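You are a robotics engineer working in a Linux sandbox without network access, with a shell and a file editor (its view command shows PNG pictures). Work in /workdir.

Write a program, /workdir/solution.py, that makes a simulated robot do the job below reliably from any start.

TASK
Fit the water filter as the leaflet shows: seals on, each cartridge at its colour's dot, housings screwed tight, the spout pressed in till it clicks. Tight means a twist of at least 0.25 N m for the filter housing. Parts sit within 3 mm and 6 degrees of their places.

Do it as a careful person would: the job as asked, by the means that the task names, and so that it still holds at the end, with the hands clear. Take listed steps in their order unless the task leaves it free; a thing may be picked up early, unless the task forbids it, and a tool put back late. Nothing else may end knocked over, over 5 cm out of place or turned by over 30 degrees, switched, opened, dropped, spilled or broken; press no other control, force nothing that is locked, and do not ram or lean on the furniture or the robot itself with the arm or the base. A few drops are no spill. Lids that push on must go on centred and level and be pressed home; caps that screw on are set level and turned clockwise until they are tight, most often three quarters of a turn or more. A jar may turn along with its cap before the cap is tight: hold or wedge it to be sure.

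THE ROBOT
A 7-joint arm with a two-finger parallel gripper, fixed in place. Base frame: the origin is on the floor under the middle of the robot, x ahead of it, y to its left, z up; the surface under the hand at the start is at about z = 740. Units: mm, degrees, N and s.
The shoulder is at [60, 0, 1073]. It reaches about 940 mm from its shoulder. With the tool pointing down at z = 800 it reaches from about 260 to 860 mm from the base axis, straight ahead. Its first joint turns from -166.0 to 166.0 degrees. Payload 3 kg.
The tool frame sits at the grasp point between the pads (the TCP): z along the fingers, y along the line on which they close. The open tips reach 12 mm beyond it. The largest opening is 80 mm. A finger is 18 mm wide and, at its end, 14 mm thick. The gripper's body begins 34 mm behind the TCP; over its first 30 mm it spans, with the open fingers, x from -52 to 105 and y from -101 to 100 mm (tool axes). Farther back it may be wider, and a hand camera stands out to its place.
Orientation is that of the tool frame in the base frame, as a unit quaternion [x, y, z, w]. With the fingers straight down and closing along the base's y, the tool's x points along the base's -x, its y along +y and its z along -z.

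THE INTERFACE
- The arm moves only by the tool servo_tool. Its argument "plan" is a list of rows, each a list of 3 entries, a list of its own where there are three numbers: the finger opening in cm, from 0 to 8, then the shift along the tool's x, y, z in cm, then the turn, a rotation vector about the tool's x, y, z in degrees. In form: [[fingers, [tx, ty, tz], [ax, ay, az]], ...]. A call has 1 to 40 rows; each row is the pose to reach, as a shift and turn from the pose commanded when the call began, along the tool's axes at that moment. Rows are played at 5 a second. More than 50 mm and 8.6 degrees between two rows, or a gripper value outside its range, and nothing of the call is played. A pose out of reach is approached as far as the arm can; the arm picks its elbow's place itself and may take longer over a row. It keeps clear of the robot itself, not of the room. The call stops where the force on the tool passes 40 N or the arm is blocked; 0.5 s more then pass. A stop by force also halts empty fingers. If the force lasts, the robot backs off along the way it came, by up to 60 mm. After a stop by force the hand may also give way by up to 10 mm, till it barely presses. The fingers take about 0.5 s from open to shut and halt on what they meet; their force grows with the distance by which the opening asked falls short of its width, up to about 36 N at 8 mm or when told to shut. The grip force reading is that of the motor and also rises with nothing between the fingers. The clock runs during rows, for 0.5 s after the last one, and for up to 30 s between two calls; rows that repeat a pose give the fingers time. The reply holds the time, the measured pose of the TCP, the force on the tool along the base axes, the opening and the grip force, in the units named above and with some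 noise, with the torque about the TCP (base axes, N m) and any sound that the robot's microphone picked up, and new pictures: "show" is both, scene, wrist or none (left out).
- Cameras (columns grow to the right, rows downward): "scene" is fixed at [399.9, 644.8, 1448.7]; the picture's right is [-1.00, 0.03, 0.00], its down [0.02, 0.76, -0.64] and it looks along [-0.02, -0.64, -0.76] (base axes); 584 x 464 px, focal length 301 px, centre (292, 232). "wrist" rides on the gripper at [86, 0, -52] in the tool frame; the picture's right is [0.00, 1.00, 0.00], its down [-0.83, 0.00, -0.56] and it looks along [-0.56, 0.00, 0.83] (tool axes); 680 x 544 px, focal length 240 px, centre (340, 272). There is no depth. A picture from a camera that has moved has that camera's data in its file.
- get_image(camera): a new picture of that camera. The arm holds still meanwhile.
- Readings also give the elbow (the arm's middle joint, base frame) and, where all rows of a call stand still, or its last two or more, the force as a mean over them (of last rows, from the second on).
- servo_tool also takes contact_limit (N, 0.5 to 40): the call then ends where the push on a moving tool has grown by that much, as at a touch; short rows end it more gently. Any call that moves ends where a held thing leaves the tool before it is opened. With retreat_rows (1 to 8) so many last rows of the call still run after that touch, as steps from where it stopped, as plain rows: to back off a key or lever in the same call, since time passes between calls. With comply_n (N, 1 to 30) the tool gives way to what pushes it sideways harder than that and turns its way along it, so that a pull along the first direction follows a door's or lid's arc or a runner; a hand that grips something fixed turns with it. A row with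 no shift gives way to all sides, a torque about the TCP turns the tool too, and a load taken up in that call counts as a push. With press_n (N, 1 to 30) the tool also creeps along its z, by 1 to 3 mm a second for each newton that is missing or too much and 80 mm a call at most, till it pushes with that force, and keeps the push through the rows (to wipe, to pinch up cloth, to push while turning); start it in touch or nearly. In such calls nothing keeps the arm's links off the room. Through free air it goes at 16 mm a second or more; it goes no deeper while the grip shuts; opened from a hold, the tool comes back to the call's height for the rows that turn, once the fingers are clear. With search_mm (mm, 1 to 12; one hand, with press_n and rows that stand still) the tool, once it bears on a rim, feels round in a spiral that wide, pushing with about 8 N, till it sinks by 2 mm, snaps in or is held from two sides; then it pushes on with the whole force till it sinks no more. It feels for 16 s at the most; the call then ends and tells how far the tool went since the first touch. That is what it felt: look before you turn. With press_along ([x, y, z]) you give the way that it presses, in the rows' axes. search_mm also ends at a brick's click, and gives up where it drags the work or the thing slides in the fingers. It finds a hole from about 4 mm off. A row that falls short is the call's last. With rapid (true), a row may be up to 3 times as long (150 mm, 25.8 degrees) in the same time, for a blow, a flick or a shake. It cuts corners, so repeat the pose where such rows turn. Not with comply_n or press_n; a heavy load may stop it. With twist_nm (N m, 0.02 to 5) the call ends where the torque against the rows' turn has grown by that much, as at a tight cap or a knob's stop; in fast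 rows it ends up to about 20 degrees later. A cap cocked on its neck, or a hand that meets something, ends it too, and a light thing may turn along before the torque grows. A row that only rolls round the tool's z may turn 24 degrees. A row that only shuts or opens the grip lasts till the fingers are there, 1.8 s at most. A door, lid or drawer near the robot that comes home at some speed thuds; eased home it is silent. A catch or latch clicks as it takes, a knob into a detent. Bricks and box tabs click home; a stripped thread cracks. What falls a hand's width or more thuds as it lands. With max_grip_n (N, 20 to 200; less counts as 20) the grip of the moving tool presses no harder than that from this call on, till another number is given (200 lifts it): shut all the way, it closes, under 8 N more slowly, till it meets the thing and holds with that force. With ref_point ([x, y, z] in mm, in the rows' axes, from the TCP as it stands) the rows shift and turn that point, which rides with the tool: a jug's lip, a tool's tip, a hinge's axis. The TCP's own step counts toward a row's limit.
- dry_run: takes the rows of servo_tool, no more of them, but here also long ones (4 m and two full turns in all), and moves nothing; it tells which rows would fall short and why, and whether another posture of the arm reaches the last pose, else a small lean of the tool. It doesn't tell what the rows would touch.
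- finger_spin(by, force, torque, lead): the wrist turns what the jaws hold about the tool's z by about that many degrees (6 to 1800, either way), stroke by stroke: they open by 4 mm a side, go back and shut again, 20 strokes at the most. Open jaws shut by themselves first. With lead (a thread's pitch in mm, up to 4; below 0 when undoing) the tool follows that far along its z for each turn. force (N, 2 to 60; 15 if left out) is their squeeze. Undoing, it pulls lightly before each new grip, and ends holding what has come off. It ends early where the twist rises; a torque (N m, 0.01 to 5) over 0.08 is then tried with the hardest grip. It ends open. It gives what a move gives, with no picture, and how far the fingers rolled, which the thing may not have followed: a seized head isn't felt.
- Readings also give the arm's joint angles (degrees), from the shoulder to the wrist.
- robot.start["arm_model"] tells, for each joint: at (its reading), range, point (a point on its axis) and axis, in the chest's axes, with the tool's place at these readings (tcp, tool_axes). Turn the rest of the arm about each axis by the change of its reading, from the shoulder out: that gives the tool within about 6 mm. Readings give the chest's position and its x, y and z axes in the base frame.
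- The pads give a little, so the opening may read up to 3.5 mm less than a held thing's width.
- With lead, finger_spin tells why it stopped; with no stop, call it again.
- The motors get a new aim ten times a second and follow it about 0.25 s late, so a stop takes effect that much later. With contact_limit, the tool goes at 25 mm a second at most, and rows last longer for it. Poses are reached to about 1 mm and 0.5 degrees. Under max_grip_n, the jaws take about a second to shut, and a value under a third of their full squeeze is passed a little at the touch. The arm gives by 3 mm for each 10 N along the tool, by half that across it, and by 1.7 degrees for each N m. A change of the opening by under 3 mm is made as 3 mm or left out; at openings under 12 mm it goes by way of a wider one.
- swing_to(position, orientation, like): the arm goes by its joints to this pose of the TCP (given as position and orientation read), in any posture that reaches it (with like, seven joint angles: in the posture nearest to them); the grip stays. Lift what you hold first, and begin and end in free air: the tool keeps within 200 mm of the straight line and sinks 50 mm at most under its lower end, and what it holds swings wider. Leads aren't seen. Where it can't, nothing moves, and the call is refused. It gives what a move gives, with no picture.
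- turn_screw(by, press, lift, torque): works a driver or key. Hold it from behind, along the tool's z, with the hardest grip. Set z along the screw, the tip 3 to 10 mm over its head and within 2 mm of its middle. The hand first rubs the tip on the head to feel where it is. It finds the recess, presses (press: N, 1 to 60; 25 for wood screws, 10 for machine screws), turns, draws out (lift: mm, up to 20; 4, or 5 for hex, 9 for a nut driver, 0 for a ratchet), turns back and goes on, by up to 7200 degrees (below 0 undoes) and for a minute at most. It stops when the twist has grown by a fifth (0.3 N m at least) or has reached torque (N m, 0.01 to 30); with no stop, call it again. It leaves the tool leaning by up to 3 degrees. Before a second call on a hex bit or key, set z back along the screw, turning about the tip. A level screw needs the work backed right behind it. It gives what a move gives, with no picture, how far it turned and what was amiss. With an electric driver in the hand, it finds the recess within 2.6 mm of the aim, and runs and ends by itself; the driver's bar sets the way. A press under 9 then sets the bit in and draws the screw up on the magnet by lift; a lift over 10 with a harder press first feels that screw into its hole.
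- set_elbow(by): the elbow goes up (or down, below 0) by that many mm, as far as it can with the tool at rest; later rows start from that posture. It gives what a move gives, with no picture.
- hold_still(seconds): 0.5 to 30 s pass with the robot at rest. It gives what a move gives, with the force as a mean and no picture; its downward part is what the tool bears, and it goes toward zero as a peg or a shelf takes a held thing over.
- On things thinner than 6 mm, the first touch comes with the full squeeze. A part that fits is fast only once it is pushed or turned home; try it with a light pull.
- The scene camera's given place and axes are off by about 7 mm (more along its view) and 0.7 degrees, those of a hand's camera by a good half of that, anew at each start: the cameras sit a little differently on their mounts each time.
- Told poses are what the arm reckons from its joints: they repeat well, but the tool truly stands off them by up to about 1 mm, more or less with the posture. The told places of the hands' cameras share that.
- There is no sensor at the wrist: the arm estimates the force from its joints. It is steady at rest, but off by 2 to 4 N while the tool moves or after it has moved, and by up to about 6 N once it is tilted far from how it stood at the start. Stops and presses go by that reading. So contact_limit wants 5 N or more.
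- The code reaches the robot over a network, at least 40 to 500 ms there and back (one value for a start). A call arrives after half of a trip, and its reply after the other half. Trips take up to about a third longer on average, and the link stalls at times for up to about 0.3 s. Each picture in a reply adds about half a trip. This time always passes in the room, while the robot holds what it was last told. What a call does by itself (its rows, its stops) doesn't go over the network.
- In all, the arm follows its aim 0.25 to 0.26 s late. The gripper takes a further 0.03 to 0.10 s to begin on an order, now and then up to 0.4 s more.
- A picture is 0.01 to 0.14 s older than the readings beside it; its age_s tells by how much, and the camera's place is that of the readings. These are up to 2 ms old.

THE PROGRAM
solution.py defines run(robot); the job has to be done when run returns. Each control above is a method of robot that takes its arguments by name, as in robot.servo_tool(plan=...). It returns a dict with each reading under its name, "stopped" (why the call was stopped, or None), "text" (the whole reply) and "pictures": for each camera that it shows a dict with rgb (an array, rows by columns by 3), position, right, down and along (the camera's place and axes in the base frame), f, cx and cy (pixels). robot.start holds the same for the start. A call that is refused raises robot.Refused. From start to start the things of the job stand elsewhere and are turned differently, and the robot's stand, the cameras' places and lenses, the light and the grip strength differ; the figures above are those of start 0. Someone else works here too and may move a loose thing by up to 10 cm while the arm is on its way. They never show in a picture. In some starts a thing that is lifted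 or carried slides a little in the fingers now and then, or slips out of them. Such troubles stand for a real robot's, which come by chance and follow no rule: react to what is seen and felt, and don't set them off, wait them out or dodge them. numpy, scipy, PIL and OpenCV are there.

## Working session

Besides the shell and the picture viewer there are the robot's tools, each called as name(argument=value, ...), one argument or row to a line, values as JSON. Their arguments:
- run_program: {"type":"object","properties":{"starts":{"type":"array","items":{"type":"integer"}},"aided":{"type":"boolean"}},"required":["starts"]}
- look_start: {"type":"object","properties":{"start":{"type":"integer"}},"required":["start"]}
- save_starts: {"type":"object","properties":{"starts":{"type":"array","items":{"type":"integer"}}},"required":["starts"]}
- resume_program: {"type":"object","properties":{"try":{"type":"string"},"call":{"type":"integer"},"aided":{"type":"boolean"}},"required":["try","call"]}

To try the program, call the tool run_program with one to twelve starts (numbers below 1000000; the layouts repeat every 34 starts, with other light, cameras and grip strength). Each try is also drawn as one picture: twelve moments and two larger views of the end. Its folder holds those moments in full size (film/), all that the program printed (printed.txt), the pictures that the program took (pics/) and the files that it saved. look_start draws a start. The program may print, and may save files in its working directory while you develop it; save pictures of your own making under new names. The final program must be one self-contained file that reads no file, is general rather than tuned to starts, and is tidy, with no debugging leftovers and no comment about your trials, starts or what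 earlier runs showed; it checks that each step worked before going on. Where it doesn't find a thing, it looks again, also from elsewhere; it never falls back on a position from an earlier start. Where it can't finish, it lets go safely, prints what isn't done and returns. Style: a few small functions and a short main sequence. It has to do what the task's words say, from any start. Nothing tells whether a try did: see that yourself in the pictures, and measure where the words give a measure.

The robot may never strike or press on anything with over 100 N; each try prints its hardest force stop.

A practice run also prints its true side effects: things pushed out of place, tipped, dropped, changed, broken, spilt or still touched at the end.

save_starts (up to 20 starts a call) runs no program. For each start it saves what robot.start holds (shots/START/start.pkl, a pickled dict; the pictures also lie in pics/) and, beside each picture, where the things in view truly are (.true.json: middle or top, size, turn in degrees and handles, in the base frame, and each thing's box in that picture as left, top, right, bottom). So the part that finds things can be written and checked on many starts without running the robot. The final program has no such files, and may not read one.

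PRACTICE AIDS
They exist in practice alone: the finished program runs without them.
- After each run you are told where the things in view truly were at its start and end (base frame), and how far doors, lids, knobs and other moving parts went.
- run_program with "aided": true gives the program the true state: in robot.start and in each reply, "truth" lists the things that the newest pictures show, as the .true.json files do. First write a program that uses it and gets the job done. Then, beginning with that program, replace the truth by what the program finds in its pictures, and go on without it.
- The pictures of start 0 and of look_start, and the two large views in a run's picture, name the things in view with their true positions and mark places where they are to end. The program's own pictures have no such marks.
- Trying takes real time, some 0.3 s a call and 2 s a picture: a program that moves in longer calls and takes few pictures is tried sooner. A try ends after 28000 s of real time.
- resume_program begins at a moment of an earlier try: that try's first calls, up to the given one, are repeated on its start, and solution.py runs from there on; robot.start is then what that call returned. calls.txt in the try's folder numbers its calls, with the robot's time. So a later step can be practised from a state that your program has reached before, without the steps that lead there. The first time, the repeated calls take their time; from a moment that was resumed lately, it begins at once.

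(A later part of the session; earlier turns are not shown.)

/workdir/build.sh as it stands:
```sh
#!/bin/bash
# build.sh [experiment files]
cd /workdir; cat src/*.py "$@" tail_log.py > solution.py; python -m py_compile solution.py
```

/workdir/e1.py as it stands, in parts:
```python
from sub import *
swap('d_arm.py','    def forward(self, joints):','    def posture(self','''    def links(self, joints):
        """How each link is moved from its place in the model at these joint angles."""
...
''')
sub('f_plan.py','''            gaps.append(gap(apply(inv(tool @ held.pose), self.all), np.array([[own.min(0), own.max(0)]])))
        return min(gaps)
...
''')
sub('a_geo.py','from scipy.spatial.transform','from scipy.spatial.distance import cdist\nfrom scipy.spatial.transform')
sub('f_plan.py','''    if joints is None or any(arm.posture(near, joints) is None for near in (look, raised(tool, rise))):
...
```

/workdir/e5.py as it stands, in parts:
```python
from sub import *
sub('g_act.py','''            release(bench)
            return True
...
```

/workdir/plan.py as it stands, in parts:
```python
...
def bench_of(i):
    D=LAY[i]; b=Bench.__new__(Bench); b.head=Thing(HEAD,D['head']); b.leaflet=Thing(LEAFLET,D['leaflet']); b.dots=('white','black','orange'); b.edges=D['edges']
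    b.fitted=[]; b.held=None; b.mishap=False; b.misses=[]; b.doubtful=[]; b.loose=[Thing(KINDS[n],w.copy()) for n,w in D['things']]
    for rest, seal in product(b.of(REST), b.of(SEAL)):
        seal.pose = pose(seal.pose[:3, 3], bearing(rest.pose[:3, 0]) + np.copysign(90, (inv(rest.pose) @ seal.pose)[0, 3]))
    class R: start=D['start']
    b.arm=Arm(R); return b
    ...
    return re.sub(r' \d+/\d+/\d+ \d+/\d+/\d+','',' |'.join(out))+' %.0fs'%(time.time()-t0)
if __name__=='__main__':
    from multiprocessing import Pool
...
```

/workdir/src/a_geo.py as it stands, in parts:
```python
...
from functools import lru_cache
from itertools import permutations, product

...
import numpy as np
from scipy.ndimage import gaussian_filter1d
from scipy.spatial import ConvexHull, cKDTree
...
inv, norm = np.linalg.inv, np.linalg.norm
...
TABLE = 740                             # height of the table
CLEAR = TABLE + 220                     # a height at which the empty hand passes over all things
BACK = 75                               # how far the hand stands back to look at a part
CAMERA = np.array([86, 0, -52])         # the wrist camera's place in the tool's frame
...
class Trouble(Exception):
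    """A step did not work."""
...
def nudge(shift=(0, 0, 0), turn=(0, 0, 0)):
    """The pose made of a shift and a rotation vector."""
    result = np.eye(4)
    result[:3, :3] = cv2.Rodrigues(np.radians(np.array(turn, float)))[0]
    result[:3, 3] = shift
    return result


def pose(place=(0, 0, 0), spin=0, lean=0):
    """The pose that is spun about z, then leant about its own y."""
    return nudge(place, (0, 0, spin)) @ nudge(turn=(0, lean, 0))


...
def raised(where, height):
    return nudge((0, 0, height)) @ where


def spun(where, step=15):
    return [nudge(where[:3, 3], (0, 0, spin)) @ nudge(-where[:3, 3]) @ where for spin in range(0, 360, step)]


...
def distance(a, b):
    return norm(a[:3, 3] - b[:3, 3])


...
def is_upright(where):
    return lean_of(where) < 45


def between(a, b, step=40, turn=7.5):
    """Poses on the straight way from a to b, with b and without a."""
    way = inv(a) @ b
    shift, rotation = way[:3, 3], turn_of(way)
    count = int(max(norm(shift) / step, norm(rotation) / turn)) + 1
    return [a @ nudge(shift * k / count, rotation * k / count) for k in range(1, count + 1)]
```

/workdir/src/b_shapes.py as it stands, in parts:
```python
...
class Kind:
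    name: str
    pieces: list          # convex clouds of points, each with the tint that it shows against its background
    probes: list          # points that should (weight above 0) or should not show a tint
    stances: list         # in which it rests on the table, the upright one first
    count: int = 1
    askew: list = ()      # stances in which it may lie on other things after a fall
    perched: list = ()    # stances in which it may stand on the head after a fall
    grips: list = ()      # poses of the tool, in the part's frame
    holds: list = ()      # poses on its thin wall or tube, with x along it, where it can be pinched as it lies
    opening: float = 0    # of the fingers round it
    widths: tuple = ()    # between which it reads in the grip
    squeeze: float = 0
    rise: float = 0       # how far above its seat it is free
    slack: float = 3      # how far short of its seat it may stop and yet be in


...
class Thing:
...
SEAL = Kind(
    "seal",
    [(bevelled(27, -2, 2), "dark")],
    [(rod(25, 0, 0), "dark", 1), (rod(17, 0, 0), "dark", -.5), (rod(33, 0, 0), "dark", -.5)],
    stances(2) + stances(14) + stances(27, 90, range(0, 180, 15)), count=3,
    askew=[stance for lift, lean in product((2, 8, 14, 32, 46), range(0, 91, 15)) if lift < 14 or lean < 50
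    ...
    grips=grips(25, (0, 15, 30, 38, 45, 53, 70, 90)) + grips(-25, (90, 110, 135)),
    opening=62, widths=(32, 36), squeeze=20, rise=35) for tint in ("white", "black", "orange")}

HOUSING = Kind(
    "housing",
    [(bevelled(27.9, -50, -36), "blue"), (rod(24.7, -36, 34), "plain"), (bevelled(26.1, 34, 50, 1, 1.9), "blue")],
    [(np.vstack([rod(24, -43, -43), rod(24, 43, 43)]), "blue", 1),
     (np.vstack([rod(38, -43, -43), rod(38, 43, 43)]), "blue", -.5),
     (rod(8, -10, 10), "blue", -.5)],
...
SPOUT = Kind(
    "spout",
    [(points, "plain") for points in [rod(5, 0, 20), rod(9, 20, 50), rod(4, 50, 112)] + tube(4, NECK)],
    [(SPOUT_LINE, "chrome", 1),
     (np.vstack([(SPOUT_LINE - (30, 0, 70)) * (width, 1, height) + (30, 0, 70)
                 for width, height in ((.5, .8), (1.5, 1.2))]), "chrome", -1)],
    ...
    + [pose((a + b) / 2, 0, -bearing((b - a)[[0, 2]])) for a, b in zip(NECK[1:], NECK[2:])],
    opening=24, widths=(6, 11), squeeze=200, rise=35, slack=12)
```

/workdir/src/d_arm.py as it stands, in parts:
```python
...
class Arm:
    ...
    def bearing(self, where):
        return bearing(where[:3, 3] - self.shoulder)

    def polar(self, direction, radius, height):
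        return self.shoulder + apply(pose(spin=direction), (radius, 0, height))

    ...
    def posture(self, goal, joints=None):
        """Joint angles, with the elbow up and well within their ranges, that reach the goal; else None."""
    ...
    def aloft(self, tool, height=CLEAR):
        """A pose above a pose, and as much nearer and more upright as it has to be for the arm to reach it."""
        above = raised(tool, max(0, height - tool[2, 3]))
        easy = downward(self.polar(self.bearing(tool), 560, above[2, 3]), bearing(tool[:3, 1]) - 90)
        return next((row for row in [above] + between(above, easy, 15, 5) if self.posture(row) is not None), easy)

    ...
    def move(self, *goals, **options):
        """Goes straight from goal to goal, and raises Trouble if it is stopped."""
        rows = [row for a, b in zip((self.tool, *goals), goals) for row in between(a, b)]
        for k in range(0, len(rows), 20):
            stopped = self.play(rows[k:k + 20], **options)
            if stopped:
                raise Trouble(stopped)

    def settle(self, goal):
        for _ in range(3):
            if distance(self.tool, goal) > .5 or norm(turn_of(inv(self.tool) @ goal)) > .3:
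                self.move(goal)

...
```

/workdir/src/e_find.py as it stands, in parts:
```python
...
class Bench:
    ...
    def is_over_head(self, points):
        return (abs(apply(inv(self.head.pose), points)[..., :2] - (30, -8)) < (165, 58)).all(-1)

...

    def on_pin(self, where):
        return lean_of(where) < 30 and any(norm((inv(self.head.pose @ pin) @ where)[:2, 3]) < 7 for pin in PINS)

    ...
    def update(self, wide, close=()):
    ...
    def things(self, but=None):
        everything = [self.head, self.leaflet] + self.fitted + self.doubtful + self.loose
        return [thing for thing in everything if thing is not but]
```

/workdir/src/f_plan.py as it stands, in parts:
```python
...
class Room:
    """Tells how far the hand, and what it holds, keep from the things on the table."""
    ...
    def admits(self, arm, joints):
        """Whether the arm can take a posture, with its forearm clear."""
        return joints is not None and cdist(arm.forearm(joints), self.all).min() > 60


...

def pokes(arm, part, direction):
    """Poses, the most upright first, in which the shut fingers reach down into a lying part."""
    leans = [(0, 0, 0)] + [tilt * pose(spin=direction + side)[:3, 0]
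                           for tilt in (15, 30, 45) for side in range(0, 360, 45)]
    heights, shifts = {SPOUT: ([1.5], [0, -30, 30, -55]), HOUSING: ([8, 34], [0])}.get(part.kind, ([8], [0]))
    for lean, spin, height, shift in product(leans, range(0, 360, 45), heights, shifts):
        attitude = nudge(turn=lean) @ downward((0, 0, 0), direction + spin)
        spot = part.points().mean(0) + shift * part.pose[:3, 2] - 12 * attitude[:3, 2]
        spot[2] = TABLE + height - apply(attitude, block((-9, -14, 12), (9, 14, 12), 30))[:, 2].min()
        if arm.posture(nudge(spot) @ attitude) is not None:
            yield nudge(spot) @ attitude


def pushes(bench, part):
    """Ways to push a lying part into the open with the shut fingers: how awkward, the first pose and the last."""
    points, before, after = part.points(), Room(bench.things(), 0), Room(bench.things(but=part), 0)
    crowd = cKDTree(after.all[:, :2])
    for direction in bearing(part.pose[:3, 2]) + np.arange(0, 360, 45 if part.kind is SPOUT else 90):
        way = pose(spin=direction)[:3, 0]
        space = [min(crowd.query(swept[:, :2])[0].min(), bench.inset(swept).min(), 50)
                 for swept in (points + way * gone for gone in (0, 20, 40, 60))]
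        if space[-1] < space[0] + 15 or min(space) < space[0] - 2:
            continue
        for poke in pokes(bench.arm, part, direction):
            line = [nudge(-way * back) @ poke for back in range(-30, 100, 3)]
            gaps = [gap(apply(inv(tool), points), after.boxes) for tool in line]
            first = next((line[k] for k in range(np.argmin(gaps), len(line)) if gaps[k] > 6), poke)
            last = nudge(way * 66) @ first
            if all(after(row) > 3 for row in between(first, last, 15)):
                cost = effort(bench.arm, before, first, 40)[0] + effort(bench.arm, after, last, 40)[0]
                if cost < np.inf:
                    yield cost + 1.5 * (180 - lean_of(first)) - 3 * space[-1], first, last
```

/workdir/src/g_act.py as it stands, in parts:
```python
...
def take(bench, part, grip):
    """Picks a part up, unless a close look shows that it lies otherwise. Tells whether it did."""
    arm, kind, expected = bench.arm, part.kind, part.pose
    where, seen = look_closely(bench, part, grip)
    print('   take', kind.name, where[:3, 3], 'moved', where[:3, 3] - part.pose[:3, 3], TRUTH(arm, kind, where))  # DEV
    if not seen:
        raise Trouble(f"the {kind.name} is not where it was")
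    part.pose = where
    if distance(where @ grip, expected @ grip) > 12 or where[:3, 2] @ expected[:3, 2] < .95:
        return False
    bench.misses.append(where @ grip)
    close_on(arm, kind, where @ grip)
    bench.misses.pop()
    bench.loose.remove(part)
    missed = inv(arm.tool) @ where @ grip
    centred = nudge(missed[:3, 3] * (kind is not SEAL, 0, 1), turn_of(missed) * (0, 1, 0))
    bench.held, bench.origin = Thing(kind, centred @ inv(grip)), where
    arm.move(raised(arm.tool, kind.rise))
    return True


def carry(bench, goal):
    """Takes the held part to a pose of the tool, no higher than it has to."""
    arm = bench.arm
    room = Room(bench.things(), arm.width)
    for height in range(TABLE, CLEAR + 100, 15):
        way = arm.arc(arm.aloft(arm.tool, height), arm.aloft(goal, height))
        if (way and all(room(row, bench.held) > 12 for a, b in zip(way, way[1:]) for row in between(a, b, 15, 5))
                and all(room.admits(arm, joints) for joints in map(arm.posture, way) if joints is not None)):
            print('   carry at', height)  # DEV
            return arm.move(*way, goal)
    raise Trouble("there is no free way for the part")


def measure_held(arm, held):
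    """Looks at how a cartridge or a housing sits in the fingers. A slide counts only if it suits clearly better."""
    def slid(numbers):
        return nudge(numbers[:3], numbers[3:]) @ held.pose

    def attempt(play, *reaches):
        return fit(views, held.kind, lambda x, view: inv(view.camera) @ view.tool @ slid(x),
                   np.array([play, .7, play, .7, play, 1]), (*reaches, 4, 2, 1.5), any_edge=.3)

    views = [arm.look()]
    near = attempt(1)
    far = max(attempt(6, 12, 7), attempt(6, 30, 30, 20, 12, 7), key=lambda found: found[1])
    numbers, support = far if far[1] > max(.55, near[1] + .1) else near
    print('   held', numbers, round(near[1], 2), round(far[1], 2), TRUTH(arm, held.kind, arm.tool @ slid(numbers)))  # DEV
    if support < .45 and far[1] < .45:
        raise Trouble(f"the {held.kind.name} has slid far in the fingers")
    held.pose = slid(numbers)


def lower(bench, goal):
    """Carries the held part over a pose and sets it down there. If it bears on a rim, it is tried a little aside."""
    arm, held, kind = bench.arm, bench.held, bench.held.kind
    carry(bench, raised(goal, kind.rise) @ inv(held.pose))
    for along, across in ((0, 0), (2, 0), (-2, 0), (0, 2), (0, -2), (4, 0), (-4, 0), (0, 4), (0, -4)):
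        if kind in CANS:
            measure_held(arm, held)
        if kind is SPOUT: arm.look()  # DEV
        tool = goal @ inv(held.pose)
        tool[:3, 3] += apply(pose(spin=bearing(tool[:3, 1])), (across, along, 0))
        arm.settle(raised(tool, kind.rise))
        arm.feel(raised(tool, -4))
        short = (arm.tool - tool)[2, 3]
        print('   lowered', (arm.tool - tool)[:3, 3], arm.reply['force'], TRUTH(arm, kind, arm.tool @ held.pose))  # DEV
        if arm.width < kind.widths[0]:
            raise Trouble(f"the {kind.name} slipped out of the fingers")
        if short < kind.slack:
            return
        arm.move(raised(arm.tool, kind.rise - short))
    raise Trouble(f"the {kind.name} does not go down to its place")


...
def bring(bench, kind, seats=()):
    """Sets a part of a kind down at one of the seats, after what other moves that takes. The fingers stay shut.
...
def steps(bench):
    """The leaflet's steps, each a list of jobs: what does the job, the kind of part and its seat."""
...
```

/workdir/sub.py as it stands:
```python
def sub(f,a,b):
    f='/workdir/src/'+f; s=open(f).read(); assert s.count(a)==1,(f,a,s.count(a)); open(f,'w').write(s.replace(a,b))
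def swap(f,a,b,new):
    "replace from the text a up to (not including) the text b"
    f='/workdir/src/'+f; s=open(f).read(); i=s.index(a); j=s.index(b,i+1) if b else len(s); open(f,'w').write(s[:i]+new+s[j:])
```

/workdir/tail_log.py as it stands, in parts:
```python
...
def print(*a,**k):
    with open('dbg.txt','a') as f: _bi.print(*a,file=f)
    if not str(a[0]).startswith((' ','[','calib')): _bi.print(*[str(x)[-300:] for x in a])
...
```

```bash
cd /workdir && export OMP_NUM_THREADS=1 OPENBLAS_NUM_THREADS=1 && python - <<'E'
from sub import *
sub('f_plan.py','space[-1] < space[0] + 15','space[-1] < space[0] + 8')
sub('a_geo.py','from scipy.ndimage import gaussian_filter1d','from scipy.ndimage import gaussian_filter1d, minimum_filter1d')
sub('a_geo.py','''BACK = 75 ''','''LIFT = 35                               # how far a part is lifted off the table
BACK = 75 ''')
sub('b_shapes.py','''    rise: float = 0       # how far above its seat it is free''','''    rise: float = LIFT    # how far above its seat it is free''')
sub('b_shapes.py','squeeze=20, rise=35)','squeeze=20)')
sub('b_shapes.py','squeeze=200, rise=35, slack=12','squeeze=200, slack=12')
sub('e_find.py','''    def on_pin(self''','''    def rise_at(self, kind, where):
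        """How far above a pose a part is free."""
        return kind.rise if self.is_over_head(where[:3, 3]) else LIFT

    def on_pin(self''')
sub('f_plan.py','''def pokes(arm''','''def sagging(arm, room, held, rows, floor):
    """The rows of a way, each let down toward a height as far as it and its neighbours stay well clear."""
    def is_free(row):
        return row[2, 3] > floor and room(row, held) > 24 and room.admits(arm, arm.posture(row))

    depths = [next(depth for depth in count(0, 12) if not is_free(raised(row, -depth - 12))) for row in rows]
    return [raised(row, -depth) for row, depth in zip(rows, minimum_filter1d(depths, 5))]


def low_way(bench, stops):
    """Poses that take the held part from stop to stop, nowhere higher than it has to be; or None."""
    arm, room = bench.arm, Room(bench.things(), bench.arm.width)
    for height in range(TABLE, CLEAR + 100, 15):
        start, first, *others = (arm.aloft(stop, height) for stop in (arm.tool, *stops))
        arc = arm.arc(start, first)
        rows = [start] + through([*arc, *others], 15, 5) if arc else []
        if (rows and all(room(row, bench.held) > 12 for row in rows[1:])
                and all(room.admits(arm, joints) for joints in map(arm.posture, rows[::2]) if joints is not None)):
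            return sagging(arm, room, bench.held, rows, min(arm.tool[2, 3], stops[-1][2, 3]) - 1)


def pokes(arm''')
sub('a_geo.py','from itertools import permutations, product','from itertools import count, pairwise, permutations, product')
sub('a_geo.py','''    count = int(max(norm(shift) / step, norm(rotation) / turn)) + 1
    return [a @ nudge(shift * k / count, rotation * k / count) for k in range(1, count + 1)]
''','''    rows = int(max(norm(shift) / step, norm(rotation) / turn)) + 1
    return [a @ nudge(shift * k / rows, rotation * k / rows) for k in range(1, rows + 1)]


def through(stops, *steps):
    """The same from stop to stop."""
    return [row for a, b in pairwise(stops) for row in between(a, b, *steps)]
''')
sub('d_arm.py','rows = [row for a, b in zip((self.tool, *goals), goals) for row in between(a, b)]','rows = through([self.tool, *goals])')
swap('g_act.py','def carry','def measure_held','''def carry(bench, goal):
    """Takes the held part to a pose of the tool, directly or from the robot's side: the way it could fall least far."""
    def exposure(way):
        rows = through([arm.tool, *way, goal], 15, 90)
        return sum(distance(a, b) * (a[2, 3] - arm.tool[2, 3] + 20) for a, b in pairwise(rows))

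    arm = bench.arm
    before = nudge(arm.shoulder - arm.polar(arm.bearing(goal), 120, 0)) @ goal
    ways = list(filter(None, (low_way(bench, stops) for stops in ([goal], [before, goal]))))
    if not ways:
        raise Trouble("there is no free way for the part")
    print('   carry', [(round(exposure(way) / 1000), ' '.join('%d' % (row[2, 3] - TABLE) for row in way[::3])) for way in ways])  # DEV
    arm.move(*min(ways, key=exposure), goal)


''')
sub('g_act.py','arm.move(raised(arm.tool, kind.rise))','arm.move(raised(arm.tool, bench.rise_at(kind, where)))')
sub('g_act.py','''    carry(bench, raised(goal, kind.rise) @ inv(held.pose))
''','''    rise = bench.rise_at(kind, goal)
    carry(bench, raised(goal, rise) @ inv(held.pose))
''')
sub('g_act.py','arm.settle(raised(tool, kind.rise))','arm.settle(raised(tool, rise))')
sub('g_act.py','raised(arm.tool, kind.rise - short)','raised(arm.tool, rise - short)')
E
grep -n 'count' src/*.py | grep -v 'kind.count\|count=3\|bincount'
```

```text
src/a_geo.py:8:from itertools import count, pairwise, permutations, product
src/b_shapes.py:54:    count: int = 1
src/c_see.py:68:    total, count = .05 * unseen, .05
src/c_see.py:72:        total, count = total + seen * sample(view.tints[tint], pixels), count + seen
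src/c_see.py:73:    return total / count
src/c_see.py:116:    count = int(np.clip(reached[-1] / 3, 12, 120))
src/c_see.py:117:    marks = (np.arange(count) + .5) * reached[-1] / count
src/d_arm.py:38:        """The tool's pose at these joint angles, and how it changes with each; a turn counts at 200 mm."""
src/d_arm.py:78:        count = int(abs(last - first).max() / 12) + 1
src/d_arm.py:79:        return [start] + [self.forward(first + (last - first) * k / count)[0] for k in range(1, count)] + [goal]
src/f_plan.py:96:    for _ in range(count):
src/f_plan.py:177:    depths = [next(depth for depth in count(0, 12) if not is_free(raised(row, -depth - 12))) for row in rows]
src/g_act.py:70:    """Looks at how a cartridge or a housing sits in the fingers. A slide counts only if it suits clearly better."""
```

```bash
cd /workdir && export OMP_NUM_THREADS=1 OPENBLAS_NUM_THREADS=1 && python - <<'E'
from sub import *
sub('a_geo.py','import count, pairwise','import pairwise')
sub('f_plan.py','in count(0, 12) if','in range(0, TABLE, 12) if')
sub('f_plan.py','''def low_way(bench, stops):''','''def low_way(bench, stops, floor):''')
sub('f_plan.py','rows, min(arm.tool[2, 3], stops[-1][2, 3]) - 1)','rows, floor)')
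swap('g_act.py','    def exposure','    if not ways','''    def exposure(way):
        rows = through([arm.tool, *way, goal], 15, 90)
        return sum(distance(a, b) * (a[2, 3] - floor + 20) for a, b in pairwise(rows))

    arm, floor = bench.arm, min(bench.arm.tool[2, 3], goal[2, 3]) - 1
    before = nudge(arm.shoulder - arm.polar(arm.bearing(goal), 120, 0)) @ goal
    ways = list(filter(None, (low_way(bench, stops, floor) for stops in ([goal], [before, goal]))))
''')
E
./build.sh; cat > plan2.py <<'E'
"""dev: dry planning of the carries"""
from plan import *
def dry2(i):
    b=bench_of(i); arm=b.arm; f=io.StringIO(); out=[]
    def put(t): arm.tool=t; j=arm.posture(t); arm.reply=dict(arm.reply,**{'joint angles':j}) if j is not None else arm.reply
    def take_(bench,part,grip):
        bench.loose.remove(part); bench.held=Thing(part.kind,inv(grip)); arm.width=sum(part.kind.widths)/2; put(raised(part.pose@grip,bench.rise_at(part.kind,part.pose))); return True
    def lower_(bench,goal):
        t=time.process_time(); carry(bench,raised(goal,bench.rise_at(bench.held.kind,goal))@inv(bench.held.pose)); out.append('%s %.0fs %s'%(bench.held.kind.name[:3],time.process_time()-t,f.getvalue().splitlines()[-1][9:]))
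    def push_(bench,parts):
        ways=[(w,part) for part in parts if not is_upright(part.pose) for w in pushes(bench,part)]
        if ways:
            (c,a,z),part=min(ways,key=lambda w:w[0][0]); part.pose=nudge((z-a)[:3,3]*60/66)@part.pose; out.append('PUSH')
        return bool(ways)
    def move_(*goals):
        room=Room(b.things(),arm.width); rows=through([arm.tool,*goals],5,2); cl=min(room(r,b.held) for r in rows)
        J=[arm.posture(r) for r in rows[::3]]; J=[j for j in J if j is not None]
        out.append('   len %d clear %d jump %d unreach %d'%(sum(distance(a,c) for a,c in pairwise(rows)),cl,np.abs(np.diff(J,axis=0)).max(),len(rows[::3])-len(J))); put(goals[-1])
    arm.move=move_
    bring.__globals__.update(take=take_,lower=lower_,release=lambda *a:0,push_clear=push_)
    with contextlib.redirect_stdout(f):
      for k,st in enumerate(steps(b)):
        todo=[(kk,s) for p,kk,s in st]; n=0
        while todo and n<5:
            n+=1; kind,seat=todo.pop(0)
            goals=[seat] if kind is SPOUT else spun(raised(seat,{SEAL:17,HOUSING:6}.get(kind,0)))
            try:
                if k==1 and n==1: bring(b,HOUSING)
                bring(b,kind,goals); b.fitted.append(Thing(kind,seat))
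            except Trouble as t: out.append('!!'+str(t)); todo.append((kind,seat))
    return '== %d\n'%i+'\n'.join(out)
if __name__=='__main__':
    from multiprocessing import Pool
    with Pool(2) as p:
        for o in p.imap(dry2,[int(a) for a in sys.argv[1:]] or range(34)): print(o,flush=True)
E
timeout 550 python plan2.py 15 24 | cut -c1-230
```

```text
== 15
   len 141 clear 17 jump 3 unreach 0
sea 1s [(6, '59 78 90 100'), (22, '63 85 92 98 102 105 83 95 107 107')]
   len 135 clear 14 jump 3 unreach 0
sea 1s [(6, '59 77 89 100'), (21, '63 85 93 98 102 93 71 107 107')]
   len 128 clear 15 jump 1 unreach 0
sea 1s [(6, '59 74 89 103'), (21, '78 95 99 103 106 71 83 107 107')]
   len 93 clear 24 jump 2 unreach 0
hou 0s [(2, '62 62 62'), (6, '62 62 62 62 62 62 62')]
   len 130 clear 14 jump 5 unreach 0
hou 1s [(6, '69 64 73 83 94 94 96 99 104 109 116 123'), (17, '63 63 77 79 84 89 97 105 114 123 124 124')]
   len 87 clear 25 jump 5 unreach 0
hou 1s [(2, '63 63 63 63 63 63 63 63'), (31, '66 68 70 83 95 142 152 149 150 126 102')]
   len 114 clear 18 jump 5 unreach 0
hou 3s [(6, '61 65 69 73 77 82 86 90 94 98 102 107 111 115 119 124'), (37, '72 72 61 73 73 86 146 158 158 170 170 182 181 181 181 180 132 132 120 119')]
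   len 509 clear 17 jump 2 unreach 0
hou 2s [(40, '87 139 142 145 146 147 146 109 83 80 64'), (46, '87 141 147 152 155 157 157 145 82 79 75 69 62 63 63')]
   len 606 clear 16 jump 3 unreach 0
hou 2s [(56, '75 92 87 95 141 162 173 173 174 176 155 124 130'), (46, '66 71 90 98 131 129 129 130 132 137 142 125 114 114 114')]
   len 218 clear 12 jump 1 unreach 0
whi 1s [(11, '120 124 129 133 138'), (23, '150 150 150 150 126 149 149')]
   len 384 clear 14 jump 2 unreach 0
bla 1s [(33, '99 134 194 194 194 194'), (19, '105 112 120 126 133 125 117 129 140 140')]
   len 359 clear 14 jump 2 unreach 0
ora 1s [(33, '111 112 114 186 198 197 196'), (15, '95 103 100 109 107 117 129 140 140')]
   len 500 clear 12 jump 1 unreach 0
hou 2s [(25, '135 125 128 130 133 136 126 140 215 217 220'), (30, '124 135 135 134 133 132 130 139 136 145 220 219 219')]
   len 477 clear 14 jump 2 unreach 0
hou 2s [(30, '126 128 131 133 146 219 220 220 220'), (27, '124 137 138 139 141 143 133 148 220 219')]
   len 283 clear 13 jump 1 unreach 0
hou 2s [(21, '126 140 166 168 217 219'), (31, '124 142 149 165 179 155 153 148 220 219')]
   len 127 clear 13 jump 5 unreach 0
spo 1s [(5, '180 183 185 188 190 191 193 193 194'), (15, '170 179 186 192 196 198 198 185 182 194 194')]
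== 24
   len 138 clear 17 jump 5 unreach 0
sea 0s [(6, '59 77 89 100'), (20, '59 74 84 92 99 103 70 83 107 107')]
   len 153 clear 19 jump 3 unreach 0
sea 1s [(7, '59 73 86 97 107'), (22, '63 83 91 97 102 105 70 71 107 107')]
   len 169 clear 18 jump 3 unreach 0
sea 1s [(8, '59 73 86 97 107'), (23, '63 83 90 96 101 105 82 71 95 107 107')]
   len 260 clear 23 jump 5 unreach 0
hou 1s [(15, '63 71 76 83 103 112 110 112 117 126'), (20, '72 67 74 81 89 99 98 100 105 113 124 124 124 124')]
   len 63 clear 18 jump 5 unreach 0
hou 3s [(3, '61 65 69 73 78 82 86 90 94 99 103 107 111 115 119 124'), (51, '66 66 67 67 80 92 153 177 189 201 201 212 212 212 211 210 210 210 126 114')]
PUSH
   len 211 clear 26 jump 3 unreach 0
hou 0s [(4, '62 62 62 62 62 62'), (7, '62 62 62 62 62 62 62 62 62')]
   len 405 clear 12 jump 5 unreach 0
hou 1s [(32, '72 77 119 151 161 160 160 163 155 124 131'), (25, '69 66 77 100 100 101 103 107 113 119 124 124 124 124')]
   len 287 clear 15 jump 1 unreach 0
whi 1s [(19, '102 150 150 150 150 150'), (22, '99 136 138 139 140 104 117 141 141')]
   len 414 clear 15 jump 2 unreach 0
bla 2s [(35, '99 100 102 198 198 198 196'), (46, '96 101 105 191 193 192 191 128 112 120 132 155 155')]
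   len 451 clear 12 jump 2 unreach 0
ora 1s [(41, '111 195 195 195 195 195 195 194'), (22, '105 112 119 125 130 135 114 117 141 141 141')]
   len 611 clear 13 jump 1 unreach 0
hou 3s [(46, '126 127 129 130 131 144 169 217 218 219 219 219 219 219'), (49, '126 131 137 131 137 143 161 167 197 203 149 155 148 220 220')]
   len 645 clear 13 jump 1 unreach 0
hou 3s [(47, '126 127 128 129 130 131 216 168 217 218 218 219 220'), (57, '132 138 132 138 130 134 163 165 216 218 219 219 148 220 219')]
   len 577 clear 13 jump 1 unreach 0
hou 2s [(30, '135 126 129 131 134 125 127 129 142 168 217 218 219'), (32, '124 132 129 139 136 134 131 129 139 148 145 220 220 220')]
   len 157 clear 12 jump 5 unreach 0
spo 0s [(6, '170 175 180 183 187 189 191 193 194'), (17, '170 180 188 194 198 200 200 186 169 194 194 194')]
```

```bash
cd /workdir && export OMP_NUM_THREADS=1 OPENBLAS_NUM_THREADS=1 && (timeout 1500 python plan2.py > plan2.out 2>&1 &) ; sleep 570; grep -c == plan2.out
```

```text
27
```

```bash
cd /workdir && sleep 150; grep -c == plan2.out; grep -c PUSH plan2.out; grep '!!\|Error' plan2.out; awk '/==/{l=$2} /len/{ if ($4<10 || $6>12 || $8>0) print l, $0}' plan2.out | head -30; awk '/len/{print $2}' plan2.out | sort -n | tail -3; awk '/s \[/{print $2}' plan2.out | sort -n | tail -2
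```

```text
34
3
6    len 407 clear 8 jump 2 unreach 0
9    len 154 clear 9 jump 5 unreach 0
16    len 818 clear 8 jump 2 unreach 0
17    len 186 clear 6 jump 1 unreach 0
18    len 302 clear 9 jump 2 unreach 0
20    len 282 clear 9 jump 4 unreach 0
28    len 265 clear 3 jump 4 unreach 0
32    len 325 clear 16 jump 39 unreach 9
738
751
818
3s
4s
```

```bash
cd /workdir && export OMP_NUM_THREADS=1 OPENBLAS_NUM_THREADS=1 && sed -i "s/out.append('   len %d clear %d jump/out.append('   @%d\/%d'%(np.argmin([room(r,b.held) for r in rows]),len(rows))+' len %d clear %d jump/" plan2.py && timeout 550 python plan2.py 28 17 32 16 6 9 | awk '/==/{l=$2} /len/{ if ($5<10 || $7>12 || $9>0) {print l, $0; getline; print}}' | cut -c1-250
```

```text
28    @0/89 len 265 clear 3 jump 4 unreach 0
hou 1s [(17, '123 106 96 102 101 104 111 121 135'), (34, '123 109 88 96 106 108 113 119 127 123 123 123 123')]
17    @0/44 len 186 clear 6 jump 1 unreach 0
hou 0s [(4, '63 63 63 63 63'), (7, '63 63 63 63 63 63 63 63 63')]
32    @63/97 len 325 clear 16 jump 39 unreach 9
hou 2s [(29, '180 155 134 118 108 104 107 116 142 147'), (31, '111 123 127 135 135 129 151 159 123 123')]
16    @0/179 len 818 clear 8 jump 2 unreach 0
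hou 3s [(77, '171 195 195 196 196 148 136 124 125 125 124 124 112 88 63 63'), (86, '171 197 199 201 191 144 121 121 122 122 121 132 130 128 114 63 63 63 63')]
6    @0/92 len 407 clear 8 jump 2 unreach 0
ora 1s [(39, '123 195 195 195 195 195'), (19, '105 112 119 125 119 124 115 117 141 141')]
9    @0/64 len 154 clear 9 jump 5 unreach 0
hou 1s [(4, '75 75 75 75 75 63 63'), (6, '75 75 75 63 63 63 63 63 63')]
```

```bash
cd /workdir && ./build.sh
```

```text
(no output)
```

run_program(
  starts=[162,163,164,165,166,167,168,169,170,171,172,173],
  aided=false,
)

```text
start 162: the program ran to its end; ended at 2014 s after 758 calls; force stops 0; side effects: none; picture: runs/038_start162/film.png
truly, at the start (base frame, mm): black seal middle [768.0, 449.0, 754.0], turned -95.0 degrees; black seal middle [761.0, 369.0, 754.0], turned -95.0 degrees; black cartridge middle [751.0, 540.0, 775.0], turned -47.0 degrees; black seal middle [755.0, 289.0, 754.0], turned -95.0 degrees; orange cartridge middle [516.0, 512.0, 775.0], turned 102.0 degrees; filter housing middle [433.0, 145.0, 767.0], turned 178.0 degrees; filter housing middle [687.0, -31.0, 767.0], turned -55.0 degrees; filter housing middle [660.0, 77.0, 790.0], turned -60.0 degrees; spout middle [732.0, 153.0, 818.0], turned 1.0 degrees
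truly, at the end (base frame, mm): black seal middle [638.0, 255.0, 772.0], turned -150.0 degrees; white cartridge middle [638.0, 425.0, 821.0], turned 125.0 degrees; black seal middle [638.0, 425.0, 772.0], turned -75.0 degrees; black cartridge middle [750.0, 585.0, 758.0], turned -1.0 degrees; black seal middle [637.0, 340.0, 772.0], turned -90.0 degrees; orange cartridge middle [638.0, 255.0, 821.0], turned 71.0 degrees; filter housing middle [441.0, 323.0, 790.0], turned -37.0 degrees; spout middle [732.0, 153.0, 818.0], turned 1.0 degrees; seal rest middle [761.0, 369.0, 746.0], turned -95.0 degrees; spout stand middle [732.0, 182.0, 754.0], turned -89.0 degrees; leaflet middle [914.0, 270.0, 873.0], turned -89.0 degrees
A try failed: stopped in row 1: the held thing left the tool; the commanded pose is now the measured one
A try failed: there is no way to take the black cartridge
A try failed: there is no way to take the black cartridge
A try failed: there is no way to take the black cartridge
A try failed: there is no way to take the black cartridge
A try failed: there is no way to take the black cartridge
A try failed: there is no way to take the black cartridge
A try failed: there is no way to take the black cartridge
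A try failed: there is no way to take the black cartridge
A try failed: there is no way to take the black cartridge
A try failed: there is no way to take the black cartridge
A try failed: there is no way to take the black cartridge
A try failed: there is no way to take the black cartridge
Not done: cartridges, housings, spout (too many tries failed)

start 163: the program ran to its end; ended at 955 s after 405 calls; force stops 0; side effects: none; picture: runs/038_start163/film.png
truly, at the start (base frame, mm): black seal middle [767.0, 391.0, 754.0], turned -99.0 degrees; white cartridge middle [507.0, 515.0, 775.0], turned -152.0 degrees; black seal middle [754.0, 312.0, 754.0], turned -99.0 degrees; black cartridge middle [688.0, 518.0, 775.0], turned -49.0 degrees; black seal middle [741.0, 233.0, 754.0], turned -99.0 degrees; orange cartridge middle [536.0, 369.0, 775.0], turned -146.0 degrees; filter housing middle [401.0, 197.0, 767.0], turned 45.0 degrees; filter housing middle [538.0, -46.0, 790.0], turned -59.0 degrees; filter housing middle [628.0, 6.0, 767.0], turned 97.0 degrees; spout middle [760.0, 74.0, 818.0], turned 1.0 degrees; spout stand middle [759.0, 103.0, 754.0], turned -89.0 degrees; seal rest middle [754.0, 312.0, 746.0], turned -99.0 degrees
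truly, at the end (base frame, mm): white cartridge middle [638.0, 375.0, 821.0], turned -167.0 degrees; black cartridge middle [638.0, 291.0, 821.0], turned -60.0 degrees; orange cartridge middle [638.0, 205.0, 821.0], turned -163.0 degrees; filter housing middle [638.0, 375.0, 825.0], turned -24.0 degrees; filter housing middle [638.0, 290.0, 825.0], turned -34.0 degrees; filter housing middle [638.0, 205.0, 825.0], turned -68.0 degrees; spout middle [610.0, 135.0, 841.0], turned -90.0 degrees; spout stand middle [759.0, 104.0, 754.0], turned -89.0 degrees; seal rest middle [755.0, 318.0, 746.0], turned -100.0 degrees; leaflet middle [923.0, 261.0, 873.0], turned -92.0 degrees
A try failed: stopped in row 1: the held thing left the tool; the commanded pose is now the measured one

start 164: the program ran to its end; ended at 955 s after 361 calls; force stops 0; side effects: none; picture: runs/038_start164/film.png
truly, at the start (base frame, mm): black seal middle [739.0, 364.0, 754.0], turned -80.0 degrees; white cartridge middle [441.0, 347.0, 775.0], turned 100.0 degrees; black seal middle [753.0, 286.0, 754.0], turned -80.0 degrees; black cartridge middle [680.0, 475.0, 775.0], turned -82.0 degrees; black seal middle [767.0, 207.0, 754.0], turned -80.0 degrees; orange cartridge middle [545.0, 247.0, 775.0], turned 159.0 degrees; filter housing middle [536.0, 37.0, 767.0], turned -74.0 degrees; filter housing middle [752.0, -201.0, 767.0], turned 104.0 degrees; filter housing middle [659.0, -131.0, 790.0], turned -77.0 degrees; spout middle [758.0, 6.0, 818.0], turned 26.0 degrees; spout stand middle [745.0, 33.0, 754.0], turned -64.0 degrees
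truly, at the end (base frame, mm): white cartridge middle [638.0, 275.0, 821.0], turned 84.0 degrees; black cartridge middle [638.0, 190.0, 821.0], turned -98.0 degrees; orange cartridge middle [638.0, 105.0, 821.0], turned 145.0 degrees; filter housing middle [638.0, 275.0, 825.0], turned -40.0 degrees; filter housing middle [638.0, 105.0, 825.0], turned -71.0 degrees; filter housing middle [638.0, 190.0, 825.0], turned -45.0 degrees; spout middle [610.0, 35.0, 841.0], turned -90.0 degrees; spout stand middle [745.0, 33.0, 754.0], turned -64.0 degrees; seal rest middle [755.0, 283.0, 746.0], turned -80.0 degrees; leaflet middle [924.0, 155.0, 873.0], turned -88.0 degrees

start 165: the program ran to its end; ended at 1199 s after 540 calls; force stops 0; side effects: none; picture: runs/038_start165/film.png
truly, at the start (base frame, mm): black seal middle [757.0, 313.0, 754.0], turned -89.0 degrees; white cartridge middle [729.0, 519.0, 775.0], turned -22.0 degrees; black seal middle [758.0, 233.0, 754.0], turned -89.0 degrees; black cartridge middle [726.0, 413.0, 775.0], turned -96.0 degrees; black seal middle [760.0, 153.0, 754.0], turned -89.0 degrees; orange cartridge middle [451.0, 378.0, 775.0], turned -156.0 degrees; filter housing middle [489.0, -145.0, 767.0], turned 30.0 degrees; filter housing middle [740.0, -239.0, 767.0], turned -107.0 degrees; filter housing middle [665.0, -108.0, 767.0], turned -156.0 degrees; spout middle [758.0, -3.0, 818.0], turned -2.0 degrees
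truly, at the end (base frame, mm): white cartridge middle [638.0, 275.0, 821.0], turned -88.0 degrees; black cartridge middle [638.0, 190.0, 821.0], turned -115.0 degrees; orange cartridge middle [638.0, 105.0, 821.0], turned 175.0 degrees; filter housing middle [638.0, 275.0, 825.0], turned -18.0 degrees; filter housing middle [638.0, 105.0, 825.0], turned -79.0 degrees; filter housing middle [638.0, 190.0, 825.0], turned -75.0 degrees; spout middle [610.0, 35.0, 841.0], turned -91.0 degrees; spout stand middle [759.0, 27.0, 754.0], turned -92.0 degrees; seal rest middle [760.0, 224.0, 746.0], turned -89.0 degrees; leaflet middle [918.0, 142.0, 873.0], turned -93.0 degrees
A try failed: the housing is not where it was
A try failed: the white cartridge has slid far in the fingers
A try failed: the housing is not where it was

start 166: the program ran to its end; ended at 1066 s after 457 calls; force stops 0; side effects: none; picture: runs/038_start166/film.png
truly, at the start (base frame, mm): black seal middle [39.0, 803.0, 754.0], turned -9.0 degrees; white cartridge middle [-119.0, 635.0, 775.0], turned 90.0 degrees; black seal middle [118.0, 792.0, 754.0], turned -9.0 degrees; black cartridge middle [-51.0, 750.0, 775.0], turned 124.0 degrees; black seal middle [197.0, 780.0, 754.0], turned -9.0 degrees; orange cartridge middle [32.0, 598.0, 775.0], turned -26.0 degrees; filter housing middle [376.0, 446.0, 767.0], turned 94.0 degrees; filter housing middle [488.0, 618.0, 767.0], turned 116.0 degrees; filter housing middle [468.0, 735.0, 790.0], turned 9.0 degrees; spout middle [354.0, 793.0, 818.0], turned 88.0 degrees
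truly, at the end (base frame, mm): white cartridge middle [75.0, 688.0, 821.0], turned 72.0 degrees; black cartridge middle [161.0, 688.0, 821.0], turned 119.0 degrees; filter housing middle [160.0, 688.0, 825.0], turned -63.0 degrees; filter housing middle [75.0, 688.0, 825.0], turned 41.0 degrees; filter housing middle [245.0, 688.0, 825.0], turned 52.0 degrees; spout middle [315.0, 660.0, 841.0], turned -1.0 degrees; spout stand middle [325.0, 793.0, 754.0], turned -2.0 degrees; seal rest middle [122.0, 791.0, 746.0], turned -9.0 degrees; leaflet middle [148.0, 977.0, 873.0], turned 1.0 degrees
A try failed: the grip on the housing reads 0.0 mm

start 167: the program ran to its end; ended at 1352 s after 592 calls; force stops 0; side effects: none; picture: runs/038_start167/film.png
truly, at the start (base frame, mm): black seal middle [842.0, -198.0, 754.0], turned -136.0 degrees; white cartridge middle [791.0, -9.0, 775.0], turned -149.0 degrees; black seal middle [784.0, -254.0, 754.0], turned -136.0 degrees; black cartridge middle [929.0, -158.0, 775.0], turned 100.0 degrees; black seal middle [727.0, -309.0, 754.0], turned -136.0 degrees; orange cartridge middle [686.0, 28.0, 775.0], turned -44.0 degrees; filter housing middle [371.0, -351.0, 767.0], turned -11.0 degrees; filter housing middle [409.0, -552.0, 767.0], turned 0.0 degrees; filter housing middle [485.0, -412.0, 767.0], turned -150.0 degrees; spout middle [633.0, -444.0, 818.0], turned -42.0 degrees
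truly, at the end (base frame, mm): white cartridge middle [752.0, -151.0, 821.0], turned -160.0 degrees; black cartridge middle [692.0, -211.0, 821.0], turned -152.0 degrees; orange cartridge middle [632.0, -271.0, 821.0], turned -74.0 degrees; filter housing middle [631.0, -271.0, 825.0], turned -92.0 degrees; filter housing middle [752.0, -151.0, 825.0], turned -93.0 degrees; filter housing middle [692.0, -211.0, 825.0], turned -76.0 degrees; spout middle [562.0, -300.0, 841.0], turned -135.0 degrees; spout stand middle [653.0, -422.0, 754.0], turned -132.0 degrees; seal rest middle [787.0, -248.0, 746.0], turned -136.0 degrees
A try failed: stopped in row 1: the held thing left the tool; the commanded pose is now the measured one
A try failed: stopped in row 13: the held thing left the tool; the commanded pose is now the measured one
A try failed: stopped in row 1: the held thing left the tool; the commanded pose is now the measured one
A try failed: stopped in row 1: the held thing left the tool; the commanded pose is now the measured one

start 168: the program ran to its end; ended at 1051 s after 443 calls; force stops 0; side effects: none; picture: runs/038_start168/film.png
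truly, at the start (base frame, mm): black seal middle [759.0, 332.0, 754.0], turned -88.0 degrees; white cartridge middle [503.0, 482.0, 775.0], turned -64.0 degrees; black seal middle [761.0, 252.0, 754.0], turned -88.0 degrees; black cartridge middle [743.0, 428.0, 775.0], turned -35.0 degrees; black seal middle [764.0, 172.0, 754.0], turned -88.0 degrees; orange cartridge middle [489.0, 303.0, 775.0], turned -116.0 degrees; filter housing middle [464.0, -66.0, 767.0], turned -158.0 degrees; filter housing middle [678.0, -211.0, 767.0], turned -177.0 degrees; filter housing middle [671.0, -51.0, 767.0], turned -88.0 degrees; spout middle [757.0, -29.0, 818.0], turned 2.0 degrees; spout stand middle [756.0, 0.0, 754.0], turned -88.0 degrees
truly, at the end (base frame, mm): white cartridge middle [638.0, 275.0, 821.0], turned -80.0 degrees; black cartridge middle [638.0, 190.0, 821.0], turned -62.0 degrees; orange cartridge middle [638.0, 105.0, 821.0], turned 43.0 degrees; filter housing middle [638.0, 105.0, 825.0], turned -84.0 degrees; filter housing middle [638.0, 275.0, 825.0], turned -20.0 degrees; filter housing middle [638.0, 190.0, 825.0], turned -47.0 degrees; spout middle [610.0, 36.0, 841.0], turned -91.0 degrees; spout stand middle [755.0, 0.0, 754.0], turned -88.0 degrees; seal rest middle [762.0, 250.0, 746.0], turned -88.0 degrees; leaflet middle [915.0, 194.0, 873.0], turned -92.0 degrees
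A try failed: stopped in row 8: the held thing left the tool; the commanded pose is now the measured one

start 169: the program ran to its end; ended at 978 s after 372 calls; force stops 1, the hardest at 40 N; side effects: none; picture: runs/038_start169/film.png
truly, at the start (base frame, mm): black seal middle [759.0, 97.0, 754.0], turned -96.0 degrees; white cartridge middle [506.0, 294.0, 775.0], turned -7.0 degrees; black seal middle [750.0, 18.0, 754.0], turned -96.0 degrees; black cartridge middle [628.0, 194.0, 775.0], turned -88.0 degrees; black seal middle [741.0, -62.0, 754.0], turned -96.0 degrees; orange cartridge middle [530.0, 71.0, 775.0], turned 23.0 degrees; filter housing middle [512.0, -276.0, 767.0], turned -47.0 degrees; filter housing middle [527.0, -431.0, 767.0], turned 76.0 degrees; filter housing middle [671.0, -326.0, 767.0], turned -110.0 degrees; spout middle [726.0, -203.0, 818.0], turned -13.0 degrees; seal rest middle [750.0, 18.0, 746.0], turned -96.0 degrees; spout stand middle [732.0, -174.0, 754.0], turned -103.0 degrees
truly, at the end (base frame, mm): white cartridge middle [638.0, 75.0, 821.0], turned -25.0 degrees; black cartridge middle [638.0, -10.0, 821.0], turned -99.0 degrees; orange cartridge middle [638.0, -95.0, 821.0], turned 3.0 degrees; filter housing middle [638.0, -10.0, 825.0], turned -68.0 degrees; filter housing middle [638.0, -95.0, 825.0], turned -76.0 degrees; filter housing middle [638.0, 75.0, 825.0], turned -71.0 degrees; spout middle [610.0, -164.0, 841.0], turned -91.0 degrees; spout stand middle [732.0, -174.0, 754.0], turned -102.0 degrees; seal rest middle [750.0, 18.0, 746.0], turned -96.0 degrees; leaflet middle [927.0, -102.0, 873.0], turned -89.0 degrees

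start 170: the program ran to its end; ended at 1089 s after 487 calls; force stops 1, the hardest at 40 N; side effects: none; picture: runs/038_start170/film.png
truly, at the start (base frame, mm): black seal middle [727.0, 327.0, 754.0], turned -81.0 degrees; white cartridge middle [641.0, 460.0, 775.0], turned 84.0 degrees; black seal middle [739.0, 247.0, 754.0], turned -81.0 degrees; black cartridge middle [596.0, 398.0, 775.0], turned 103.0 degrees; black seal middle [751.0, 168.0, 754.0], turned -81.0 degrees; orange cartridge middle [423.0, 302.0, 775.0], turned -91.0 degrees; filter housing middle [455.0, -57.0, 767.0], turned 119.0 degrees; filter housing middle [633.0, -210.0, 767.0], turned -90.0 degrees; filter housing middle [710.0, -90.0, 767.0], turned -6.0 degrees; spout middle [774.0, 0.0, 818.0], turned 1.0 degrees; seal rest middle [739.0, 247.0, 746.0], turned -81.0 degrees
truly, at the end (base frame, mm): white cartridge middle [638.0, 276.0, 821.0], turned 69.0 degrees; black cartridge middle [638.0, 191.0, 821.0], turned 96.0 degrees; orange cartridge middle [638.0, 105.0, 821.0], turned -126.0 degrees; filter housing middle [638.0, 190.0, 825.0], turned -45.0 degrees; filter housing middle [638.0, 105.0, 825.0], turned -76.0 degrees; filter housing middle [638.0, 275.0, 825.0], turned -67.0 degrees; spout middle [610.0, 36.0, 841.0], turned -91.0 degrees; spout stand middle [773.0, 29.0, 754.0], turned -89.0 degrees; seal rest middle [738.0, 246.0, 746.0], turned -82.0 degrees; leaflet middle [927.0, 157.0, 873.0], turned -92.0 degrees
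A try failed: stopped in row 1: the held thing left the tool; the commanded pose is now the measured one
A try failed: stopped in row 8: the held thing left the tool; the commanded pose is now the measured one

start 171: the program ran to its end; ended at 836 s after 354 calls; force stops 0; side effects: none; picture: runs/038_start171/film.png
truly, at the start (base frame, mm): black seal middle [787.0, 219.0, 754.0], turned -94.0 degrees; white cartridge middle [539.0, 395.0, 775.0], turned -154.0 degrees; black seal middle [781.0, 140.0, 754.0], turned -94.0 degrees; black cartridge middle [722.0, 303.0, 775.0], turned 169.0 degrees; black seal middle [775.0, 60.0, 754.0], turned -94.0 degrees; orange cartridge middle [433.0, 203.0, 775.0], turned -19.0 degrees; filter housing middle [441.0, -174.0, 767.0], turned -173.0 degrees; filter housing middle [532.0, -344.0, 767.0], turned -10.0 degrees; filter housing middle [677.0, -261.0, 767.0], turned -85.0 degrees; spout middle [760.0, -146.0, 818.0], turned 18.0 degrees
truly, at the end (base frame, mm): white cartridge middle [638.0, 175.0, 821.0], turned -172.0 degrees; black cartridge middle [638.0, 91.0, 821.0], turned 156.0 degrees; orange cartridge middle [638.0, 6.0, 821.0], turned -50.0 degrees; filter housing middle [638.0, 90.0, 825.0], turned -56.0 degrees; filter housing middle [638.0, 5.0, 825.0], turned -63.0 degrees; filter housing middle [638.0, 175.0, 825.0], turned -44.0 degrees; spout middle [610.0, -65.0, 841.0], turned -90.0 degrees; spout stand middle [751.0, -118.0, 754.0], turned -72.0 degrees; seal rest middle [780.0, 138.0, 746.0], turned -94.0 degrees; leaflet middle [932.0, 29.0, 873.0], turned -90.0 degrees

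start 172: the program ran to its end; ended at 1018 s after 431 calls; force stops 1, the hardest at 40 N; side effects: none; picture: runs/038_start172/film.png
truly, at the start (base frame, mm): black seal middle [833.0, -225.0, 754.0], turned -132.0 degrees; white cartridge middle [845.0, -34.0, 775.0], turned 66.0 degrees; black seal middle [779.0, -285.0, 754.0], turned -132.0 degrees; black cartridge middle [911.0, -83.0, 775.0], turned 88.0 degrees; black seal middle [726.0, -344.0, 754.0], turned -132.0 degrees; orange cartridge middle [680.0, -45.0, 775.0], turned 5.0 degrees; filter housing middle [447.0, -280.0, 767.0], turned 57.0 degrees; filter housing middle [419.0, -447.0, 790.0], turned -145.0 degrees; filter housing middle [526.0, -542.0, 767.0], turned 67.0 degrees; spout middle [608.0, -432.0, 818.0], turned -60.0 degrees
truly, at the end (base frame, mm): white cartridge middle [752.0, -150.0, 821.0], turned 57.0 degrees; black cartridge middle [692.0, -211.0, 821.0], turned 144.0 degrees; orange cartridge middle [632.0, -271.0, 821.0], turned -14.0 degrees; filter housing middle [752.0, -151.0, 825.0], turned 144.0 degrees; filter housing middle [692.0, -211.0, 825.0], turned -121.0 degrees; filter housing middle [631.0, -271.0, 825.0], turned -74.0 degrees; spout middle [562.0, -300.0, 841.0], turned -135.0 degrees; spout stand middle [634.0, -416.0, 754.0], turned -150.0 degrees; seal rest middle [779.0, -286.0, 746.0], turned -132.0 degrees; leaflet middle [872.0, -435.0, 873.0], turned -136.0 degrees
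A try failed: the housing is not where it was

start 173: the program ran to its end; ended at 1298 s after 538 calls; force stops 0; side effects: none; picture: runs/038_start173/film.png
truly, at the start (base frame, mm): black seal middle [749.0, 404.0, 754.0], turned -90.0 degrees; white cartridge middle [566.0, 543.0, 775.0], turned -131.0 degrees; black seal middle [749.0, 324.0, 754.0], turned -90.0 degrees; black cartridge middle [724.0, 496.0, 775.0], turned 178.0 degrees; black seal middle [749.0, 244.0, 754.0], turned -90.0 degrees; orange cartridge middle [504.0, 444.0, 775.0], turned 180.0 degrees; filter housing middle [487.0, 85.0, 767.0], turned -4.0 degrees; filter housing middle [563.0, -40.0, 767.0], turned -168.0 degrees; filter housing middle [690.0, 16.0, 767.0], turned 84.0 degrees; spout middle [750.0, 95.0, 818.0], turned -4.0 degrees
truly, at the end (base frame, mm): white cartridge middle [638.0, 376.0, 821.0], turned -147.0 degrees; black cartridge middle [638.0, 290.0, 821.0], turned 165.0 degrees; orange cartridge middle [638.0, 205.0, 821.0], turned 147.0 degrees; filter housing middle [638.0, 375.0, 825.0], turned -43.0 degrees; filter housing middle [638.0, 290.0, 825.0], turned -40.0 degrees; filter housing middle [638.0, 205.0, 825.0], turned -21.0 degrees; spout middle [610.0, 135.0, 841.0], turned -90.0 degrees; spout stand middle [752.0, 125.0, 754.0], turned -94.0 degrees; seal rest middle [749.0, 324.0, 746.0], turned -90.0 degrees; leaflet middle [917.0, 226.0, 873.0], turned -89.0 degrees
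A try failed: stopped in row 13: the held thing left the tool; the commanded pose is now the measured one
```

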